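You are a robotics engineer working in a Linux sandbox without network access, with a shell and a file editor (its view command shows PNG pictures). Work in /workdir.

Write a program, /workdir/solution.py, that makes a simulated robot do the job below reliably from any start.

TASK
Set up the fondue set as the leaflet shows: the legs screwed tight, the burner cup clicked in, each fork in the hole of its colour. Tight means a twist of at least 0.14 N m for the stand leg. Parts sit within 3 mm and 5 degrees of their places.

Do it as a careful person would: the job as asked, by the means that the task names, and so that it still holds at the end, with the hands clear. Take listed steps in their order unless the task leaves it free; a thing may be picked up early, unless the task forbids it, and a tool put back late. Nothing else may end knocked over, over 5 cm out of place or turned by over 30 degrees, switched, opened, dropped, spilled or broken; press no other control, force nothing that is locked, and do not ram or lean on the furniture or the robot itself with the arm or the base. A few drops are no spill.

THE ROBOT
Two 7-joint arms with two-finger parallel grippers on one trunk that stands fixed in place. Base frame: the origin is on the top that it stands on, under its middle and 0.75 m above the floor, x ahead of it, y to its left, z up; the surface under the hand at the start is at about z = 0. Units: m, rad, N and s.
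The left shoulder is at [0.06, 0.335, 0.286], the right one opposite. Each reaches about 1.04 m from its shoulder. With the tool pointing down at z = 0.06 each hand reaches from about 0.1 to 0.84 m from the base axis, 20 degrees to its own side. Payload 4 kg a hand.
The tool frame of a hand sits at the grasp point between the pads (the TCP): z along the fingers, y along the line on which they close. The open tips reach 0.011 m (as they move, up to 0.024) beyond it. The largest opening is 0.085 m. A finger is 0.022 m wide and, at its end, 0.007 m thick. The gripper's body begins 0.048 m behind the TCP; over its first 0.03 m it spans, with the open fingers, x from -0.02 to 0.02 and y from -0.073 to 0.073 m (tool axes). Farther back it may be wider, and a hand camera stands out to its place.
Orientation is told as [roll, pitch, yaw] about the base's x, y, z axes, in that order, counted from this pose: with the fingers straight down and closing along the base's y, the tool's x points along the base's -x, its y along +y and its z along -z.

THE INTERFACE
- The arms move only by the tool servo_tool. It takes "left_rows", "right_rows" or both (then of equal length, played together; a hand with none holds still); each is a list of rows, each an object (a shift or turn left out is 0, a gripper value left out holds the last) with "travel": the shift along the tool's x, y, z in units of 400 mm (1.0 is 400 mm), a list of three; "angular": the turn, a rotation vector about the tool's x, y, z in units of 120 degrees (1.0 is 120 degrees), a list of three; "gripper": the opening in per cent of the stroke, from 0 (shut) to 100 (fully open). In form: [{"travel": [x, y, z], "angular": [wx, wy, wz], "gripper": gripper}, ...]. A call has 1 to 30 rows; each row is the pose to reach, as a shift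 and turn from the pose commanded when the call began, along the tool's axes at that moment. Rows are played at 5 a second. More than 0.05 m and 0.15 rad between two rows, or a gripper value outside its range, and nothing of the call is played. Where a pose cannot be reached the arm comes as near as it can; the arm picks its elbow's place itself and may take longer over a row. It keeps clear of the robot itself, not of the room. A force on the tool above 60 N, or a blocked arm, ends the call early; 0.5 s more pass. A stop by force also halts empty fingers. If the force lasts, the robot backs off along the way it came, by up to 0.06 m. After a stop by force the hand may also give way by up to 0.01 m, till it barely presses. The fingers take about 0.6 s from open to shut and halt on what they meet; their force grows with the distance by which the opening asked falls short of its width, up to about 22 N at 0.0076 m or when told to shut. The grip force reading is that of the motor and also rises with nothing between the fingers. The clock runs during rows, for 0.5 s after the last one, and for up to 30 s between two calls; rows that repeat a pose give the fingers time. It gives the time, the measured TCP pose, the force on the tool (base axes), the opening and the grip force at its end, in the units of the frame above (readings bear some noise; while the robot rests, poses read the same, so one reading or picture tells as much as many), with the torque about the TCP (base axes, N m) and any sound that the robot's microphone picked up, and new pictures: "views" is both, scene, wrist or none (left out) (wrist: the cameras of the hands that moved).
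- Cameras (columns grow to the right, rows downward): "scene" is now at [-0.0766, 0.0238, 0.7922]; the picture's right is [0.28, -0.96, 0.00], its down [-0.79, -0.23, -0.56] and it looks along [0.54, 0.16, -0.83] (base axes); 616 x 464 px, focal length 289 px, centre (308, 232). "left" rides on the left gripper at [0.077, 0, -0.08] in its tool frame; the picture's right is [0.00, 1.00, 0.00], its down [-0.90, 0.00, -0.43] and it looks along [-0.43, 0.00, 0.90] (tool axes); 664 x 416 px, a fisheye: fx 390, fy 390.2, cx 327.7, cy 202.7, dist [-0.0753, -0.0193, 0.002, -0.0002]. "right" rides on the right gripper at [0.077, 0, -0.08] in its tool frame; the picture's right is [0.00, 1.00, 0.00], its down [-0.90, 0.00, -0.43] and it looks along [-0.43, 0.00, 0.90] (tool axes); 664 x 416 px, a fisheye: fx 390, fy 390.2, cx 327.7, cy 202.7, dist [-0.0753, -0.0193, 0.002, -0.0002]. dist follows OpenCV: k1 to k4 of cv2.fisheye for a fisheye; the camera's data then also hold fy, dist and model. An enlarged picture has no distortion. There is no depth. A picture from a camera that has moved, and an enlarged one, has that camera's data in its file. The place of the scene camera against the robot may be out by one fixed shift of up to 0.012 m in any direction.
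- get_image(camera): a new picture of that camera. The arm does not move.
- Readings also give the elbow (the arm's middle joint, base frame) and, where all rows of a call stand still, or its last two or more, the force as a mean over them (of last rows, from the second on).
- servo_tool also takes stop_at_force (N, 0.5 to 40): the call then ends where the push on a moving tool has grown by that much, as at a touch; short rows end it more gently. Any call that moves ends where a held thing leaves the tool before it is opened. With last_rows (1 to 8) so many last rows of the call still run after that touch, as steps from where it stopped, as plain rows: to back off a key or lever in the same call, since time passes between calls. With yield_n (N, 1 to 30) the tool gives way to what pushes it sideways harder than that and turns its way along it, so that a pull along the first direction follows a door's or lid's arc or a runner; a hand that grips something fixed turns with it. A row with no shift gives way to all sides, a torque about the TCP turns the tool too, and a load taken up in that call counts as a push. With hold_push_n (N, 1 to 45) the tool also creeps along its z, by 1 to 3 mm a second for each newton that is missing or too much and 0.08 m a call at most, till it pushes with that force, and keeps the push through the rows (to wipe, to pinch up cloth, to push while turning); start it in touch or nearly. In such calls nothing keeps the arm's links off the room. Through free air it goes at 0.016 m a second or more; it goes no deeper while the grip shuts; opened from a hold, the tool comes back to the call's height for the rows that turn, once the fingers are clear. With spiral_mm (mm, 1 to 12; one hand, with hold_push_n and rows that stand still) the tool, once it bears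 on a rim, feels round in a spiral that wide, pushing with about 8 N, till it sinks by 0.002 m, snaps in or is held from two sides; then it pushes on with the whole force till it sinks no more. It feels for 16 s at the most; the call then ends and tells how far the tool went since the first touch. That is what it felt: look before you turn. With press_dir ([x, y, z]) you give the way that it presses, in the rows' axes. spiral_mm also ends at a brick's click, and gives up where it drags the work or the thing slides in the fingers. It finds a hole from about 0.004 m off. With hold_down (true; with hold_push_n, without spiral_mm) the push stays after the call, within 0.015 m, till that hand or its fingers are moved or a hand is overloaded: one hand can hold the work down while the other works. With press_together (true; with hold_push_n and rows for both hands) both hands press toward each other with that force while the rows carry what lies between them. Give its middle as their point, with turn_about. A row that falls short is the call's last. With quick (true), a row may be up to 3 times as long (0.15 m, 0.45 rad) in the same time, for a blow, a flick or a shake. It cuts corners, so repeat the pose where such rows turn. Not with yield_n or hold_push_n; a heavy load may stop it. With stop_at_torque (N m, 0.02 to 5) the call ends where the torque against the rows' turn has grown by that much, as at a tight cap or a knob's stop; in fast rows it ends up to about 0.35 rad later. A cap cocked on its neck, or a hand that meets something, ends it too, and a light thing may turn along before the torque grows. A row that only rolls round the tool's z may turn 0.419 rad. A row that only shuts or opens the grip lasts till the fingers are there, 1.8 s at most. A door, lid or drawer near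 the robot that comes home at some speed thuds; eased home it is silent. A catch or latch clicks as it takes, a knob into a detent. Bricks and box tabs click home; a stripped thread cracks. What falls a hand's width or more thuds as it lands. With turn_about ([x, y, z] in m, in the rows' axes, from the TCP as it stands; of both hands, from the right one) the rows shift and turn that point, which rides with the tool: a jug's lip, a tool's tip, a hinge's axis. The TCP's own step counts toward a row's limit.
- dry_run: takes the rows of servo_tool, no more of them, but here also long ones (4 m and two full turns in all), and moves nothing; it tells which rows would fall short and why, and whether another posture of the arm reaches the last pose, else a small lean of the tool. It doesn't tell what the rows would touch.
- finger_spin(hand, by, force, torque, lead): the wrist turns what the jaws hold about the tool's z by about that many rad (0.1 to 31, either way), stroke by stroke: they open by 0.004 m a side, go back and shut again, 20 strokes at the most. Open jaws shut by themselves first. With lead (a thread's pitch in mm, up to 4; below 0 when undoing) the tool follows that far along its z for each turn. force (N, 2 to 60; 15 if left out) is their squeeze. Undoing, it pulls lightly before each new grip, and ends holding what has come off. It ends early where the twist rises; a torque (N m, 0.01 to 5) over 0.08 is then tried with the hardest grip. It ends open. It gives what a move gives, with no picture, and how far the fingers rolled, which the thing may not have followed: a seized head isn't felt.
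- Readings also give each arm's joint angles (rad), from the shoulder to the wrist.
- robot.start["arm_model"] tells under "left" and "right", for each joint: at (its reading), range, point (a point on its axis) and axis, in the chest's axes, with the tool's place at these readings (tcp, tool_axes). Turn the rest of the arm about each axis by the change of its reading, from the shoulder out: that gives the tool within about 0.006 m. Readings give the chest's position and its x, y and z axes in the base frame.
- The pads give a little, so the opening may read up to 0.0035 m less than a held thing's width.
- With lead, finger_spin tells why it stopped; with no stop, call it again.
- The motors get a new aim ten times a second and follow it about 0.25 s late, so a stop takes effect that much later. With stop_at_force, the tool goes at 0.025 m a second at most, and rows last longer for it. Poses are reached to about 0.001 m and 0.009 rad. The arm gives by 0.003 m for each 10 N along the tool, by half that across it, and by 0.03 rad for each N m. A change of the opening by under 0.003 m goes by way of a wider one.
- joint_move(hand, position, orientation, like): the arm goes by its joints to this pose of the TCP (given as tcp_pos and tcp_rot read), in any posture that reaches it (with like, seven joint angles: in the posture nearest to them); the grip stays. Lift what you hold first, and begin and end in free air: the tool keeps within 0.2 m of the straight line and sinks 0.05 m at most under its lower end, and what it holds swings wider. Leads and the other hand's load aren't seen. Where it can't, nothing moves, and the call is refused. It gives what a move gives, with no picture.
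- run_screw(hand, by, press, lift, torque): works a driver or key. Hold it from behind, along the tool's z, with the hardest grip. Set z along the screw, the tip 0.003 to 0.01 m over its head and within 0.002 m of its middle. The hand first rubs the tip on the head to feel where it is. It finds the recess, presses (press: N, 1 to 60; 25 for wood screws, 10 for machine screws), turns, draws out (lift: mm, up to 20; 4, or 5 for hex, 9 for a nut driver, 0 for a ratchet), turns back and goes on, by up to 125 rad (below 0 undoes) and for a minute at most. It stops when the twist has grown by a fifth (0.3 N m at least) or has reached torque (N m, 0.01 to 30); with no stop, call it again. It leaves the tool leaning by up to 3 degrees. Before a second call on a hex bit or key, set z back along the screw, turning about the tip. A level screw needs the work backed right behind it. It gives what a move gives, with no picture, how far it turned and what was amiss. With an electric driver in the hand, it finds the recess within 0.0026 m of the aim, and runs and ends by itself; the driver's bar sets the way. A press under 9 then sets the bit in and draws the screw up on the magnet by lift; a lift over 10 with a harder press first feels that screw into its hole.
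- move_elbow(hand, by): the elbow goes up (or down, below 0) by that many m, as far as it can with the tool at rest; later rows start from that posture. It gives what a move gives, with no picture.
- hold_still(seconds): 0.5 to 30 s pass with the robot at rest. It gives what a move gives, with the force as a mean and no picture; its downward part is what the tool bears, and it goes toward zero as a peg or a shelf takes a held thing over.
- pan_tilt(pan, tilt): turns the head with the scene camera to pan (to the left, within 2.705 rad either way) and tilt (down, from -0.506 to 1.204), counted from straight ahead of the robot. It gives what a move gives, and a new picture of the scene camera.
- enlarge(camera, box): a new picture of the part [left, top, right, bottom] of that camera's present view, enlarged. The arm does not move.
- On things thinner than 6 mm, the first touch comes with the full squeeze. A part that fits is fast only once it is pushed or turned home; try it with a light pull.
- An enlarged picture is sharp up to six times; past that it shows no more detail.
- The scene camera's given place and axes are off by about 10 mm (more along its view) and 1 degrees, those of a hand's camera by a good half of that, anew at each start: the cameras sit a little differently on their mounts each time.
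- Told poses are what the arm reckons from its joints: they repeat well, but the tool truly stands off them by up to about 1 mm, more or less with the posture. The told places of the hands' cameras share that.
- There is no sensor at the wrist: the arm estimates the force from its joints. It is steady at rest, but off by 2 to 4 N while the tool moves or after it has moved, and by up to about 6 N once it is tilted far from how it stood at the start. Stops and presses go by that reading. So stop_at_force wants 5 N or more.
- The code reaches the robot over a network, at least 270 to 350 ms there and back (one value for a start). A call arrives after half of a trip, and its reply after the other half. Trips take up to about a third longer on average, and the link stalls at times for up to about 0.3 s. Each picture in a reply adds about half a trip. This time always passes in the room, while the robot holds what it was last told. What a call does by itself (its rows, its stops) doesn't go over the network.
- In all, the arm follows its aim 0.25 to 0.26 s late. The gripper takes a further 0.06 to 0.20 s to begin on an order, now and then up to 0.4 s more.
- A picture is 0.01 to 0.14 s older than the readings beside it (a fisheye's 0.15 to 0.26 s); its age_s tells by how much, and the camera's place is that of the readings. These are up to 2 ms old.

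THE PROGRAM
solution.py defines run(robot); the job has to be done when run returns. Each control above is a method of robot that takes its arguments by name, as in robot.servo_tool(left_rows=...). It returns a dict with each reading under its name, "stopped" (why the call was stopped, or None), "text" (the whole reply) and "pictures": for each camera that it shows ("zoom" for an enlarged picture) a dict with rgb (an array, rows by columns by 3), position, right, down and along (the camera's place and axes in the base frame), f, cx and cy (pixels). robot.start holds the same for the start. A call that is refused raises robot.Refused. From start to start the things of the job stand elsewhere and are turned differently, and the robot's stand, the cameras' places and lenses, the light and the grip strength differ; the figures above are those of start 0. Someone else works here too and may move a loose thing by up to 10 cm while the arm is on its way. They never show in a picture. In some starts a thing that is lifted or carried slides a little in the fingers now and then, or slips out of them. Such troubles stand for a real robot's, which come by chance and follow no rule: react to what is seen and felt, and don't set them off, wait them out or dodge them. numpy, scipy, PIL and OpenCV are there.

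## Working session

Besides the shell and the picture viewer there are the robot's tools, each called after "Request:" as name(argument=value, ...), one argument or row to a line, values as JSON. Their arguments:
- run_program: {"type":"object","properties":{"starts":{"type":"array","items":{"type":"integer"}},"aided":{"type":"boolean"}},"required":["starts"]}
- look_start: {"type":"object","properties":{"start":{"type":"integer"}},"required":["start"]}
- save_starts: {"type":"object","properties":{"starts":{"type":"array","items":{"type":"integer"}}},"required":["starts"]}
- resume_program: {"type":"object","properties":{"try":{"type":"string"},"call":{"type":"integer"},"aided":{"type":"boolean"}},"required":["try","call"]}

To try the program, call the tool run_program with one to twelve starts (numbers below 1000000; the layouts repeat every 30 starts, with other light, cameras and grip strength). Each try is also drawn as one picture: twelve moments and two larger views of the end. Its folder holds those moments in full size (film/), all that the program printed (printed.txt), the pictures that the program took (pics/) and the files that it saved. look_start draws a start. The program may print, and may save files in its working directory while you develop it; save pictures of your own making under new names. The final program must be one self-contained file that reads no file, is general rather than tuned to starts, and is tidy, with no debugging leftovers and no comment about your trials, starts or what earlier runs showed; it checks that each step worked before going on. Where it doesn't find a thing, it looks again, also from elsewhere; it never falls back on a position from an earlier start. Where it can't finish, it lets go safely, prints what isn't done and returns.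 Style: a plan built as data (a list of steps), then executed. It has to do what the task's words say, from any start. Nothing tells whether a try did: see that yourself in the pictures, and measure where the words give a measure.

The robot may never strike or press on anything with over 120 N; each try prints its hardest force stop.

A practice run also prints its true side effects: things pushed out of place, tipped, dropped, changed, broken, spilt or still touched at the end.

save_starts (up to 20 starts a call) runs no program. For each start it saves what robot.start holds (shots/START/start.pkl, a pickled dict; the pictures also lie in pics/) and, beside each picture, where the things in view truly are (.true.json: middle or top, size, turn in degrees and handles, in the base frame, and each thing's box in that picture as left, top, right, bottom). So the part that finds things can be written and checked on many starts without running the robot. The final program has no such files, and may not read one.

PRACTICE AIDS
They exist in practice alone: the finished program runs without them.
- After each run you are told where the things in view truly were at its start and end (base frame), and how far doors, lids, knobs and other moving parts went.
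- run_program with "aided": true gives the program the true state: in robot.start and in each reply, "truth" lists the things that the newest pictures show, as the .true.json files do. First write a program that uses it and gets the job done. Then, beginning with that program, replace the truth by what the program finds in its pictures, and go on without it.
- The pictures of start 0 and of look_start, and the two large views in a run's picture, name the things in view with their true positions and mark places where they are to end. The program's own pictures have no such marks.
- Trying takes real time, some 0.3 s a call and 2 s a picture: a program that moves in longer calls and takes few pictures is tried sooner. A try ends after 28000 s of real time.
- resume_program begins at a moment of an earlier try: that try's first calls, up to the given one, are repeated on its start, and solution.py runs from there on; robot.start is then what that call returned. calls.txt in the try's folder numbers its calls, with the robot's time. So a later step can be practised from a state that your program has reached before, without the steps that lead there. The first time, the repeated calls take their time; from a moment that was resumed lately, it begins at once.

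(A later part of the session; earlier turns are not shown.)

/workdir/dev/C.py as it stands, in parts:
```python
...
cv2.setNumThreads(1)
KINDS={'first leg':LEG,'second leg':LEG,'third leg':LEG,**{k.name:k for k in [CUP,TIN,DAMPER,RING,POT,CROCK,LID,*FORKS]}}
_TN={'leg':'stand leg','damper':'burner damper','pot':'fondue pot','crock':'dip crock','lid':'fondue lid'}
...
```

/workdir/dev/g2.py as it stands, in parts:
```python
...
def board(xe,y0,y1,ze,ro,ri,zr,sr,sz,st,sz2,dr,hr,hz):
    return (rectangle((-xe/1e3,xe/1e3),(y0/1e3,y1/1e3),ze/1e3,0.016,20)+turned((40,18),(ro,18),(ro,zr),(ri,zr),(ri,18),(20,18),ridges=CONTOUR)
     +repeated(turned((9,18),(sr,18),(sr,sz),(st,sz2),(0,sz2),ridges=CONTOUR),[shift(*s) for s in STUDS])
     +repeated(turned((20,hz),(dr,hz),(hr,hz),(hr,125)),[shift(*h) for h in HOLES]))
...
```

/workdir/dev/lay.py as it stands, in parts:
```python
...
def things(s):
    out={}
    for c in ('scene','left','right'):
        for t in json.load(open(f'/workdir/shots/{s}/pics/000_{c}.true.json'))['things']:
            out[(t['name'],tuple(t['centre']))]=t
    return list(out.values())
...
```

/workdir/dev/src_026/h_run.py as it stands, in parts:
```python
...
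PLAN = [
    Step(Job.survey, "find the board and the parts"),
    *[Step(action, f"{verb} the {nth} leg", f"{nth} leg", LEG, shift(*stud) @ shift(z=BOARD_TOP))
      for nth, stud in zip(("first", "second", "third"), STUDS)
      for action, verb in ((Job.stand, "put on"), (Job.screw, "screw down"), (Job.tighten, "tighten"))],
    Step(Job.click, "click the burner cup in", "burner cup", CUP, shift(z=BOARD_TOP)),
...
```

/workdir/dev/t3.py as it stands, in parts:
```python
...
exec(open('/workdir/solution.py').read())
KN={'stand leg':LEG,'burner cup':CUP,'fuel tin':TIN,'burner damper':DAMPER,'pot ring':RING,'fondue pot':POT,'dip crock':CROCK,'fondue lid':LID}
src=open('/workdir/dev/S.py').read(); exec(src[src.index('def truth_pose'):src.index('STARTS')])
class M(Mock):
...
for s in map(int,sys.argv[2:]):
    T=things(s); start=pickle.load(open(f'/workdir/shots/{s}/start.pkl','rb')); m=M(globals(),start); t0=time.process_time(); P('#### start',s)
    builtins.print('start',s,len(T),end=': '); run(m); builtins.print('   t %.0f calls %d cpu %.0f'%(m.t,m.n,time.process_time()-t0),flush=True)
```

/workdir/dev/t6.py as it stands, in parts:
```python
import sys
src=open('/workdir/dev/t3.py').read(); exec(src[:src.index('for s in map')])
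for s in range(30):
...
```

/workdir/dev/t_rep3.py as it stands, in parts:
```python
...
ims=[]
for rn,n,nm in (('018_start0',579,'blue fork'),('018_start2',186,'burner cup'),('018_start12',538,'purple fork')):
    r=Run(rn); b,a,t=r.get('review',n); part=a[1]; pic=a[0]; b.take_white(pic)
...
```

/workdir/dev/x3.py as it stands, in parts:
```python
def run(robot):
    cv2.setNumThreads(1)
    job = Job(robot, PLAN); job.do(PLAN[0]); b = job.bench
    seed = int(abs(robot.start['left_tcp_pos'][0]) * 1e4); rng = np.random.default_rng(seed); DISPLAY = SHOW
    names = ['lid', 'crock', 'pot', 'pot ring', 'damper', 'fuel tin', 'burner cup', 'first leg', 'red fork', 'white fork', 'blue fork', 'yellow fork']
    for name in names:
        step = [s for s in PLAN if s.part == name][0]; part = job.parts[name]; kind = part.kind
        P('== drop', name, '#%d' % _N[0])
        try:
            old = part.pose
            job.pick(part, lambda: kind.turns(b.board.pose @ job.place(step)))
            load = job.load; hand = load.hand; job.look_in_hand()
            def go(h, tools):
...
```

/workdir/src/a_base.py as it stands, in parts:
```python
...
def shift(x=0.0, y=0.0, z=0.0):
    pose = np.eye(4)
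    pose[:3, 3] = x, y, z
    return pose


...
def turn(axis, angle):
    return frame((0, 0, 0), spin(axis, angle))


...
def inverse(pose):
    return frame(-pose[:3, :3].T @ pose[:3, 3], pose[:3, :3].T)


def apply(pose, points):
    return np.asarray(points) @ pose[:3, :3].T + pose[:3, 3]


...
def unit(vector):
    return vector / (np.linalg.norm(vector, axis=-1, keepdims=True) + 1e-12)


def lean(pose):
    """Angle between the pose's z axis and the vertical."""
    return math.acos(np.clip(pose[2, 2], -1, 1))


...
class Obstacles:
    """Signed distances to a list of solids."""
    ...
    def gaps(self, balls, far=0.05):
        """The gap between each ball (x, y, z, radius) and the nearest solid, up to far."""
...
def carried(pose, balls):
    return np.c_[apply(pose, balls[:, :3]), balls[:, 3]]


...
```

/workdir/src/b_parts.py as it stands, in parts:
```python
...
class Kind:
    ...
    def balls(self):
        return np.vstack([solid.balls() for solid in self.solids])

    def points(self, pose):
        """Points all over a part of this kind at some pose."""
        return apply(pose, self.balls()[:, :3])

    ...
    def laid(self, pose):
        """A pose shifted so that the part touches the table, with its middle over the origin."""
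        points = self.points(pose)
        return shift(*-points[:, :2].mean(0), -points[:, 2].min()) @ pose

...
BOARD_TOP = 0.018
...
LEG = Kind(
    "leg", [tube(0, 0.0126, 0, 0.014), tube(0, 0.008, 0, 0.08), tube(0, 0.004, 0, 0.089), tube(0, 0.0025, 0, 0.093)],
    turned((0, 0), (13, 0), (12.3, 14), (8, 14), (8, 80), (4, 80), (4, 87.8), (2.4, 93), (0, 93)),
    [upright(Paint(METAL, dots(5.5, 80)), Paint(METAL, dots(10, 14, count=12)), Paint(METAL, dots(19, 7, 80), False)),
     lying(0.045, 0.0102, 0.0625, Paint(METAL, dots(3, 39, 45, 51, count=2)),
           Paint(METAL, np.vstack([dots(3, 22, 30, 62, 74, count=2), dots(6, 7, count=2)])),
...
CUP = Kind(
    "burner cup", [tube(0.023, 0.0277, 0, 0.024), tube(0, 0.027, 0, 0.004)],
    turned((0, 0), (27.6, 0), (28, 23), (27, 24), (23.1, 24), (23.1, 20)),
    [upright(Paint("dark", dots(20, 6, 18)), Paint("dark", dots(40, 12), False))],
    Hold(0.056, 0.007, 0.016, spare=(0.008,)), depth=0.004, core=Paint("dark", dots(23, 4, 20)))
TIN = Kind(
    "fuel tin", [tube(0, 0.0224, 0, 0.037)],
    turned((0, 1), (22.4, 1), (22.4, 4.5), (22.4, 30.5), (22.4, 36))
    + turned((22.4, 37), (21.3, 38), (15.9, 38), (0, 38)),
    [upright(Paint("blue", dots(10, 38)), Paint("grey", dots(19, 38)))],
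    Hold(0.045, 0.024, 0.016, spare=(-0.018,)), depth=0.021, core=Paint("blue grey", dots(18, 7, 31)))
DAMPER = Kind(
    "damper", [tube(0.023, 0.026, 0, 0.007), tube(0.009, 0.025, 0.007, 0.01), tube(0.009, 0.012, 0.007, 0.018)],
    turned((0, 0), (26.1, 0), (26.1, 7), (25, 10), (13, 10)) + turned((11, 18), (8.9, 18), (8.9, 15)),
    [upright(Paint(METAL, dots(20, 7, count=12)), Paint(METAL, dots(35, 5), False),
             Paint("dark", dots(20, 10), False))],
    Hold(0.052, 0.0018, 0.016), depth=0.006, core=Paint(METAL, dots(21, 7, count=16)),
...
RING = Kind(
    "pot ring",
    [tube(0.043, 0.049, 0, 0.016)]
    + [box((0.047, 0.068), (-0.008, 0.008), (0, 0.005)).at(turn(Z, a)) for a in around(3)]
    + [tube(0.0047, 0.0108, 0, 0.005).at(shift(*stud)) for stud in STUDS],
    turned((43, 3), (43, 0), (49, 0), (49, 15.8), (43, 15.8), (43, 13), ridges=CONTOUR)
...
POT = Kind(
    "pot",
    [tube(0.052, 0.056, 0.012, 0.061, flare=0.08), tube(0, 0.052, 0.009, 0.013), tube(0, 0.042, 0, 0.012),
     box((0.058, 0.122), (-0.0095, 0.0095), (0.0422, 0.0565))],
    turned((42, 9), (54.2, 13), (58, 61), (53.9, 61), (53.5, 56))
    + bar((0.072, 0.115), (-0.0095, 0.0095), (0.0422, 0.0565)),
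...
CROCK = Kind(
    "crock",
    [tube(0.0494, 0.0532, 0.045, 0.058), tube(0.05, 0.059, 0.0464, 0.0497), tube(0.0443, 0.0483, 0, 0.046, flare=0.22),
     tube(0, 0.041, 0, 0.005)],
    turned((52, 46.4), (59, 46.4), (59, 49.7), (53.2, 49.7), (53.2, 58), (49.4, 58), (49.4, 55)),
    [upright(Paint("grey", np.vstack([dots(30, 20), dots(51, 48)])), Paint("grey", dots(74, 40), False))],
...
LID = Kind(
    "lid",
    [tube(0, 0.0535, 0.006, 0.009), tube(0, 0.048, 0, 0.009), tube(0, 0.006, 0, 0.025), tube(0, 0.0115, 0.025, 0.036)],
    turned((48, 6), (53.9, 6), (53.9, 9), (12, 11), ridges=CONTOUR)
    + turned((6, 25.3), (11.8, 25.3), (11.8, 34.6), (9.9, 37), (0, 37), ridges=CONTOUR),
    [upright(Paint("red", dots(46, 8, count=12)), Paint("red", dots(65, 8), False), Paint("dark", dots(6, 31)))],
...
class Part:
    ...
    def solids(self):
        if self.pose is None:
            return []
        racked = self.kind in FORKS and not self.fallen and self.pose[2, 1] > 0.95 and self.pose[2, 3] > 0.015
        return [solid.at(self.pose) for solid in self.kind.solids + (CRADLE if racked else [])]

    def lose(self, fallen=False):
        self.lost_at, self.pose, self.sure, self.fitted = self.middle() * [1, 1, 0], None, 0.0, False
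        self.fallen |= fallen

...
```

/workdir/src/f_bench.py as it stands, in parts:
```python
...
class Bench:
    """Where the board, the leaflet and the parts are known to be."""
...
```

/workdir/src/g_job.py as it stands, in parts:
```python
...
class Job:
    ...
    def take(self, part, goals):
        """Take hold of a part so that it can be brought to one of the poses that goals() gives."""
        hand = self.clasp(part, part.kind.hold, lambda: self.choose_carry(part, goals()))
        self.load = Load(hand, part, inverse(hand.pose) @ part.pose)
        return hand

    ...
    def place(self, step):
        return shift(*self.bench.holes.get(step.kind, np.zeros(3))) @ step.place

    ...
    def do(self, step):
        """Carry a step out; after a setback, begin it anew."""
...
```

```bash
cd /workdir/dev; cat > t4.py <<'EOF'
# kinematic test of picking fallen parts. usage: t4.py tag seed count names(comma)|all
import sys; args=sys.argv[:]; sys.argv=[args[0],args[1]]
exec(open('/workdir/dev/t3.py').read())
LEANS={'burner cup':(90,180),'fuel tin':(90,180),'damper':(149,180),'pot ring':(180,),'crock':(70,),'pot':(86,),'first leg':(93.6,),'third leg':(93.6,),'red fork':(90,),'purple fork':(90,),'lid':(147,)}
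TIP={CUP:(70,108),TIN:(50,130),DAMPER:(76,76),RING:(80,80),CROCK:(55,100),POT:(55,100),LID:(70,70)}
SIDE={CUP:90,TIN:90,CROCK:70,POT:86}
EV=[]; FLOOR=[None]
def locate(self,pics,part,near): part.pose=FLOOR[0]; part.sure=1
Bench.locate=locate
_s0=Bench.search
Bench.search=lambda self,pic,parts: _s0(self,pic,parts) if FLOOR[0] is None else None
_lg=Job.let_go
def lg(self):
    load=self.load; pose=load.hand.pose@load.held; k=load.part.kind; a=np.degrees(lean(pose)); EV.append('down %.0f (tool %.2f)'%(a,np.pi-lean(load.hand.pose)))
    b=90 if k not in TIP else 0 if a<TIP[k][0] else SIDE.get(k,180) if a<TIP[k][1] else 180
    ax=unit(np.cross(Z,pose[:3,2])+1e-9*X); mid=k.points(pose).mean(0)*[1,1,0]
    FLOOR[0]=shift(*mid)@k.laid(turn(ax,np.radians(b-a))@pose)
    return _lg(self)
Job.let_go=lg
_pk=Job.take
def pk(self,part,goals):
    h=_pk(self,part,goals); EV.append('take(%s tilt %.2f slant %.2f)'%(h.name[0],np.pi-lean(h.pose),np.arccos(-self.load.held[2,2]))); return h
Job.take=pk
rng=np.random.default_rng(int(args[2]))
for _ in range(int(args[3])):
  for name,leans in LEANS.items():
    if args[4]!='all' and name not in args[4].split(','): continue
    for ln in leans:
        s=int(rng.integers(30)); T=things(s); start=pickle.load(open(f'/workdir/shots/{s}/start.pkl','rb')); m=M(globals(),start); FLOOR[0]=None; EV.clear()
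        job=Job(m,PLAN); job.do(PLAN[0]); b=job.bench; step=[st for st in PLAN if st.part==name][0]; part=job.parts[name]; k=part.kind
        for st in PLAN[1:PLAN.index(step)]:
            p=job.parts[st.part]; p.pose=b.board.pose@job.place(st); p.fitted=True
        if k is LEG:
            for p in b.parts:
                if p.kind is LEG and p is not part and not p.fitted: p.pose=shift(.3,5)
        old=part.pose[:3,3]*[1,1,0]; there=(b.board.pose@job.place(step))[:3,3]*[1,1,0]; ob=Obstacles(b.solids(part)+b.room)
        for tries in range(999):
            at=old+rng.uniform(0,1)*(there-old)+rng.normal(0,.04,3)*[1,1,0]
            if (np.abs(apply(inverse(b.board.pose),at)[:2]-[0,-.0425])<[.108,.142]).all(): at[2]=BOARD_TOP
            pose=shift(*at)@k.laid(turn(Z,rng.uniform(0,6.3))@turn(X,np.radians(ln))@turn(Z,rng.uniform(0,6.3) if k is not POT else rng.uniform(0,3.1)))
            if ob.gaps(carried(pose,k.balls())).min()>0.0005: break
        FLOOR[0]=pose; part.pose=pose; part.lose(True); t0=time.process_time(); tt=m.t
        _p=builtins.print; said=[]; print=lambda *a:said.append(a[0].split(':')[1][:45])
        try: job.do(step); res='OK'
        except Hopeless as e: res='FAIL '+str(e)
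        _p(s,name,ln,np.round(apply(inverse(b.board.pose),at)*1e3),res,'|',' '.join(EV),said[:2],'t %.0f cpu %.0f'%(m.t-tt,time.process_time()-t0),flush=True)
EOF
export OMP_NUM_THREADS=1 OPENBLAS_NUM_THREADS=1; (timeout 550 python3 t4.py a 1 2 all > /tmp/a.txt 2>&1 &  timeout 550 python3 t4.py b 2 2 all > /tmp/b.txt 2>&1; wait); cat /tmp/a.txt /tmp/b.txt | cut -c1-330
```

```text
14 burner cup 90 [  7.0 -74.0  18.0] OK | take(l tilt 0.38 slant 1.19) down 0 (tool 1.19) take(r tilt 0.00 slant 0.00) down 0 (tool 0.00) [] t 167 cpu 12
15 burner cup 180 [ -61.0 -136.0   18.0] FAIL it failed too often |  [' no way was found to take hold of the burner ', ' no way was found to take hold of the burner '] t 50 cpu 63
13 fuel tin 90 [-159.0  -69.0    0.0] OK | take(l tilt 0.38 slant 1.19) down 18 (tool 0.88) take(l tilt 0.00 slant 0.00) down 0 (tool 0.00) [] t 193 cpu 13
23 fuel tin 180 [-61.0 -16.0  18.0] OK | take(r tilt 0.88 slant 2.26) down 61 (tool 1.20) take(r tilt 0.52 slant 1.19) down 18 (tool 0.88) take(l tilt 0.00 slant 0.00) down 0 (tool 0.00) [] t 310 cpu 23
8 damper 149 [-152.0 -120.0    0.0] OK | take(r tilt 0.66 slant 1.94) down 43 (tool 1.20) take(l tilt 0.00 slant 0.00) down 0 (tool 0.00) [] t 210 cpu 5
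16 damper 180 [-93.0 -80.0  18.0] OK | take(l tilt 0.20 slant 2.94) down 104 (tool 1.12) take(r tilt 0.75 slant 2.39) down 87 (tool 0.88) take(l tilt 0.75 slant 2.39) down 68 (tool 1.20) take(r tilt 0.00 slant 0.00) down 0 (tool 0.00) [' the damper is still awkward to take.'] t 395 cpu 19
26 pot ring 180 [-48.0  84.0  18.0] OK | take(r tilt 0.38 slant 2.76) down 89 (tool 1.20) take(l tilt 0.75 slant 2.39) down 68 (tool 1.20) take(l tilt 0.00 slant 0.00) down 0 (tool 0.00) [] t 313 cpu 5
5 crock 70 [-62.0 221.0   0.0] OK | take(r tilt 0.32 slant 1.01) down 0 (tool 1.01) [] t 110 cpu 3
29 pot 86 [ 41.0 198.0   0.0] OK | take(l tilt 0.66 slant 0.84) down 0 (tool 0.84) take(l tilt 0.08 slant 0.08) down 0 (tool 0.08) [] t 163 cpu 2
8 first leg 93.6 [-89.0 -10.0  18.0] OK | take(l tilt 0.33 slant 1.44) down 0 (tool 1.44) [] t 102 cpu 5
28 third leg 93.6 [-89.0  69.0  18.0] OK | take(l tilt 0.55 slant 1.08) down 0 (tool 1.08) [] t 102 cpu 3
24 red fork 90 [ -55.0 -329.0    0.0] FAIL it failed too often |  [' no way was found to take hold of the red for', ' no way was found to take hold of the red for'] t 56 cpu 41
22 purple fork 90 [ -18.0 -279.0    0.0] OK | take(r tilt 0.38 slant 1.19) down 0 (tool 1.19) [] t 105 cpu 3
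5 lid 147 [ -31.0 -326.0    0.0] FAIL it failed too often |  [' no way was found to take hold of the lid.', ' no way was found to take hold of the lid.'] t 64 cpu 8
2 burner cup 90 [-108.0 -274.0    0.0] OK | take(r tilt 0.67 slant 0.91) down 0 (tool 0.91) take(l tilt 0.00 slant 0.00) down 0 (tool 0.00) [] t 156 cpu 10
24 burner cup 180 [-293.0 -335.0    0.0] OK | take(l tilt 1.00 slant 2.14) down 72 (tool 0.88) take(l tilt 0.20 slant 1.37) down 14 (tool 1.12) take(l tilt 0.00 slant 0.00) down 0 (tool 0.00) [] t 305 cpu 21
2 fuel tin 90 [ -19.0 -130.0   18.0] FAIL it failed too often |  [' no way was found to take hold of the fuel ti', ' no way was found to take hold of the fuel ti'] t 47 cpu 29
12 fuel tin 180 [-241.0  -92.0    0.0] OK | take(l tilt 0.88 slant 2.26) down 79 (tool 0.88) take(l tilt 0.46 slant 1.19) down 0 (tool 1.19) take(r tilt 0.00 slant 0.00) down 0 (tool 0.00) [] t 277 cpu 28
21 damper 149 [ -16.0 -142.0   18.0] FAIL it failed too often |  [' no way was found to take hold of the damper.', ' no way was found to take hold of the damper.'] t 48 cpu 24
17 damper 180 [29.0 46.0 18.0] FAIL it failed too often |  [' no way was found to take hold of the damper.', ' no way was found to take hold of the damper.'] t 49 cpu 25
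19 pot ring 180 [-204.0   60.0    0.0] OK | take(l tilt 0.75 slant 2.39) down 68 (tool 1.20) take(l tilt 0.00 slant 0.00) down 0 (tool 0.00) [] t 216 cpu 4
11 crock 70 [ 44.0 156.0   0.0] OK | take(l tilt 0.38 slant 0.84) down 0 (tool 0.84) [] t 101 cpu 2
13 pot 86 [99.0 94.0 18.0] OK | take(l tilt 0.96 slant 0.62) down 0 (tool 0.62) [] t 111 cpu 1
29 first leg 93.6 [-100.0   12.0   18.0] OK | take(l tilt 1.00 slant 0.63) down 0 (tool 0.63) [] t 107 cpu 5
11 third leg 93.6 [-86.0  68.0  18.0] OK | take(l tilt 0.38 slant 1.25) down 0 (tool 1.25) [] t 101 cpu 3
6 red fork 90 [ -69.0 -258.0    0.0] OK | take(r tilt 0.38 slant 1.19) down 0 (tool 1.19) [] t 98 cpu 1
10 purple fork 90 [  64.0 -229.0    0.0] OK | take(r tilt 0.20 slant 1.37) down 0 (tool 1.37) [] t 109 cpu 2
16 lid 147 [ -61.0 -145.0   18.0] FAIL it failed too often |  [' no way was found to take hold of the lid.', ' no way was found to take hold of the lid.'] t 50 cpu 6
25 burner cup 90 [-111.0 -276.0    0.0] OK | take(l tilt 0.52 slant 1.19) down 0 (tool 1.19) take(r tilt 0.00 slant 0.00) down 0 (tool 0.00) [] t 177 cpu 11
7 burner cup 180 [-227.0  -90.0    0.0] OK | take(l tilt 0.88 slant 2.26) down 79 (tool 0.88) take(l tilt 0.65 slant 1.02) down 0 (tool 1.02) take(r tilt 0.00 slant 0.00) down 0 (tool 0.00) [] t 261 cpu 30
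20 fuel tin 90 [-102.0 -166.0   18.0] FAIL it failed too often |  [' no way was found to take hold of the fuel ti', ' no way was found to take hold of the fuel ti'] t 53 cpu 32
20 fuel tin 180 [-156.0 -241.0    0.0] OK | take(r tilt 0.88 slant 2.26) down 79 (tool 0.88) take(r tilt 0.41 slant 1.19) down 18 (tool 0.88) take(l tilt 0.00 slant 0.00) down 0 (tool 0.00) [] t 306 cpu 26
15 damper 149 [-150.0 -156.0    0.0] FAIL it failed too often |  [' no way was found to take hold of the damper.', ' no way was found to take hold of the damper.'] t 49 cpu 14
20 damper 180 [-165.0  -41.0    0.0] OK | take(l tilt 0.55 slant 2.59) down 98 (tool 0.88) take(l tilt 0.88 slant 2.26) down 79 (tool 0.88) take(l tilt 0.88 slant 2.26) down 79 (tool 0.88) take(l tilt 0.88 slant 2.26) down 79 (tool 0.88) take(l tilt 0.88 slant 2.26) down 79 (tool 0.88) take(l tilt 0.88 slant 2.26) down 79 (tool 
3 pot ring 180 [-88.0 180.0   0.0] OK | take(l tilt 0.88 slant 2.26) down 65 (tool 1.12) take(r tilt 0.00 slant 0.00) down 0 (tool 0.00) [] t 216 cpu 6
22 crock 70 [  8.0 207.0   0.0] OK | take(l tilt 0.40 slant 0.84) down 0 (tool 0.84) [] t 106 cpu 6
16 pot 86 [51.0 77.0 18.0] OK | take(l tilt 0.77 slant 0.84) down 0 (tool 0.84) [] t 110 cpu 1
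28 first leg 93.6 [-30.0 -96.0  18.0] OK | take(l tilt 0.55 slant 1.08) down 0 (tool 1.08) [] t 105 cpu 3
11 third leg 93.6 [-112.0  128.0    0.0] OK | take(l tilt 0.66 slant 0.97) down 0 (tool 0.97) [] t 108 cpu 2
18 red fork 90 [ -74.0 -310.0    0.0] OK | take(r tilt 0.38 slant 1.19) down 0 (tool 1.19) [] t 114 cpu 2
4 purple fork 90 [ -17.0 -302.0    0.0] OK | take(r tilt 0.38 slant 1.19) down 0 (tool 1.19) [] t 109 cpu 3
28 lid 147 [  76.0 -487.0    0.0] FAIL it failed too often |  [' no way was found to take hold of the lid.', ' no way was found to take hold of the lid.'] t 59 cpu 8
13 burner cup 90 [-139.0 -287.0    0.0] OK | take(r tilt 0.42 slant 1.37) down 10 (tool 1.20) take(l tilt 0.00 slant 0.00) down 0 (tool 0.00) [] t 188 cpu 8
26 burner cup 180 [  7.0 -37.0  18.0] OK | take(l tilt 0.38 slant 2.76) down 89 (tool 1.20) take(l tilt 0.74 slant 0.91) down 0 (tool 0.91) take(l tilt 0.00 slant 0.00) down 0 (tool 0.00) [] t 260 cpu 27
18 fuel tin 90 [  -9.0 -166.0   18.0] FAIL it failed too often |  [' no way was found to take hold of the fuel ti', ' no way was found to take hold of the fuel ti'] t 55 cpu 40
2 fuel tin 180 [-224.0  -89.0    0.0] OK | take(l tilt 0.88 slant 2.26) down 79 (tool 0.88) take(l tilt 0.42 slant 1.37) down 14 (tool 1.12) take(l tilt 0.00 slant 0.00) down 0 (tool 0.00) [] t 309 cpu 26
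10 damper 149 [  18.0 -150.0   18.0] FAIL it failed too often |  [' no way was found to take hold of the damper.', ' no way was found to take hold of the damper.'] t 51 cpu 22
7 damper 180 [-182.0 -174.0    0.0] OK | take(r tilt 0.75 slant 2.39) down 68 (tool 1.20) take(l tilt 0.00 slant 0.00) down 0 (tool 0.00) [] t 231 cpu 8
16 pot ring 180 [-68.0  51.0  18.0] FAIL it failed too often |  [' no way was found to take hold of the pot rin', ' no way was found to take hold of the pot rin'] t 51 cpu 9
15 crock 70 [-147.0  323.0    0.0] OK | take(l tilt 0.55 slant 0.67) down 0 (tool 0.67) [] t 109 cpu 7
13 pot 86 [ 43.0 165.0   0.0] OK | take(l tilt 0.66 slant 0.84) down 0 (tool 0.84) [] t 121 cpu 1
6 first leg 93.6 [-208.0  -53.0    0.0] OK | take(l tilt 0.38 slant 1.25) down 0 (tool 1.25) [] t 111 cpu 2
0 third leg 93.6 [14.0 68.0 18.0] OK | take(r tilt 0.55 slant 1.08) down 0 (tool 1.08) [] t 112 cpu 3
9 red fork 90 [-120.0 -263.0    0.0] OK | take(r tilt 0.38 slant 1.19) down 0 (tool 1.19) [] t 107 cpu 2
28 purple fork 90 [  30.0 -336.0    0.0] OK | take(r tilt 0.20 slant 1.37) down 0 (tool 1.37) [] t 110 cpu 2
7 lid 147 [ -75.0 -138.0   18.0] FAIL it failed too often |  [' no way was found to take hold of the lid.', ' no way was found to take hold of the lid.'] t 52 cpu 6
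```

```bash
cd /workdir/dev; grep -n 'hold\b' ../src/e_plan.py ../src/g_job.py ../src/f_bench.py logger.py t3.py | grep -v 'take hold\|Take hold\|keep hold' | cut -c1-170
```

```text
../src/e_plan.py:52:def pick_choices(hand, part, hold, tool, obstacles):
../src/e_plan.py:53:    balls = gripper_balls(hold.width + hold.slack)
../src/e_plan.py:61:    balls = gripper_balls(kind.hold.width + min(kind.hold.slack, 0.012))
../src/e_plan.py:86:        for tool in grasps(part, part.kind.hold, tilt):
../src/e_plan.py:90:            picks = pick_choices(hand, part, part.kind.hold, tool, obstacles)
../src/e_plan.py:139:    hold = part.kind.hold
../src/e_plan.py:140:    return cheapest([choice for tool in grasps(part, hold, 0.0)
../src/e_plan.py:141:                     for choice in pick_choices(hand, part, hold, tool, obstacles)], usable)
../src/g_job.py:168:    # -- taking hold
../src/g_job.py:182:    def reach(self, part, hold, choose):
../src/g_job.py:193:            hand.grip(hold.width + hold.slack)
../src/g_job.py:206:            if not pick_choices(hand, part, hold, part.pose @ grasp, self.obstacles(hand, part)):
../src/g_job.py:209:            clear = fingertip(hold.width) - points[np.abs(points[:, 0]) < 0.02, 2].min() + 0.01
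../src/g_job.py:223:    def clasp(self, part, hold, choose):
../src/g_job.py:225:        hand = self.reach(part, hold, choose)
../src/g_job.py:228:        if not -0.003 < hand.opening - hold.width < (0.006 if part.fallen else 0.003):
../src/g_job.py:230:            if hand.opening < hold.width / 2:
../src/g_job.py:232:            hand.grip(hold.width + hold.slack)
../src/g_job.py:238:        hand = self.clasp(part, part.kind.hold, lambda: self.choose_carry(part, goals()))
../src/g_job.py:255:        self.check_hold()
../src/g_job.py:262:        self.check_hold()
../src/g_job.py:264:    def check_hold(self):
../src/g_job.py:265:        if self.load.hand.opening < self.load.part.kind.hold.width / 2:
../src/g_job.py:274:        self.check_hold()
../src/g_job.py:334:            self.check_hold()
../src/g_job.py:342:        hand, hold = load.hand, load.part.kind.hold
../src/g_job.py:344:        hand.grip(hold.width + min(hold.slack, 0.012))
../src/g_job.py:392:        self.check_hold()
../src/g_job.py:480:        hand = self.clasp(part, part.kind.hold, lambda: self.cheapest_grasp(best_spin, part))
../src/g_job.py:545:            if hand.opening < part.kind.hold.width / 2:
../src/f_bench.py:165:        middle = shift(*apply(start, [0, 0, part.kind.hold.low]))
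t3.py:19:def reach(self,part,hold,choose): CUR[0]=hold; return _r(self,part,hold,choose)
```

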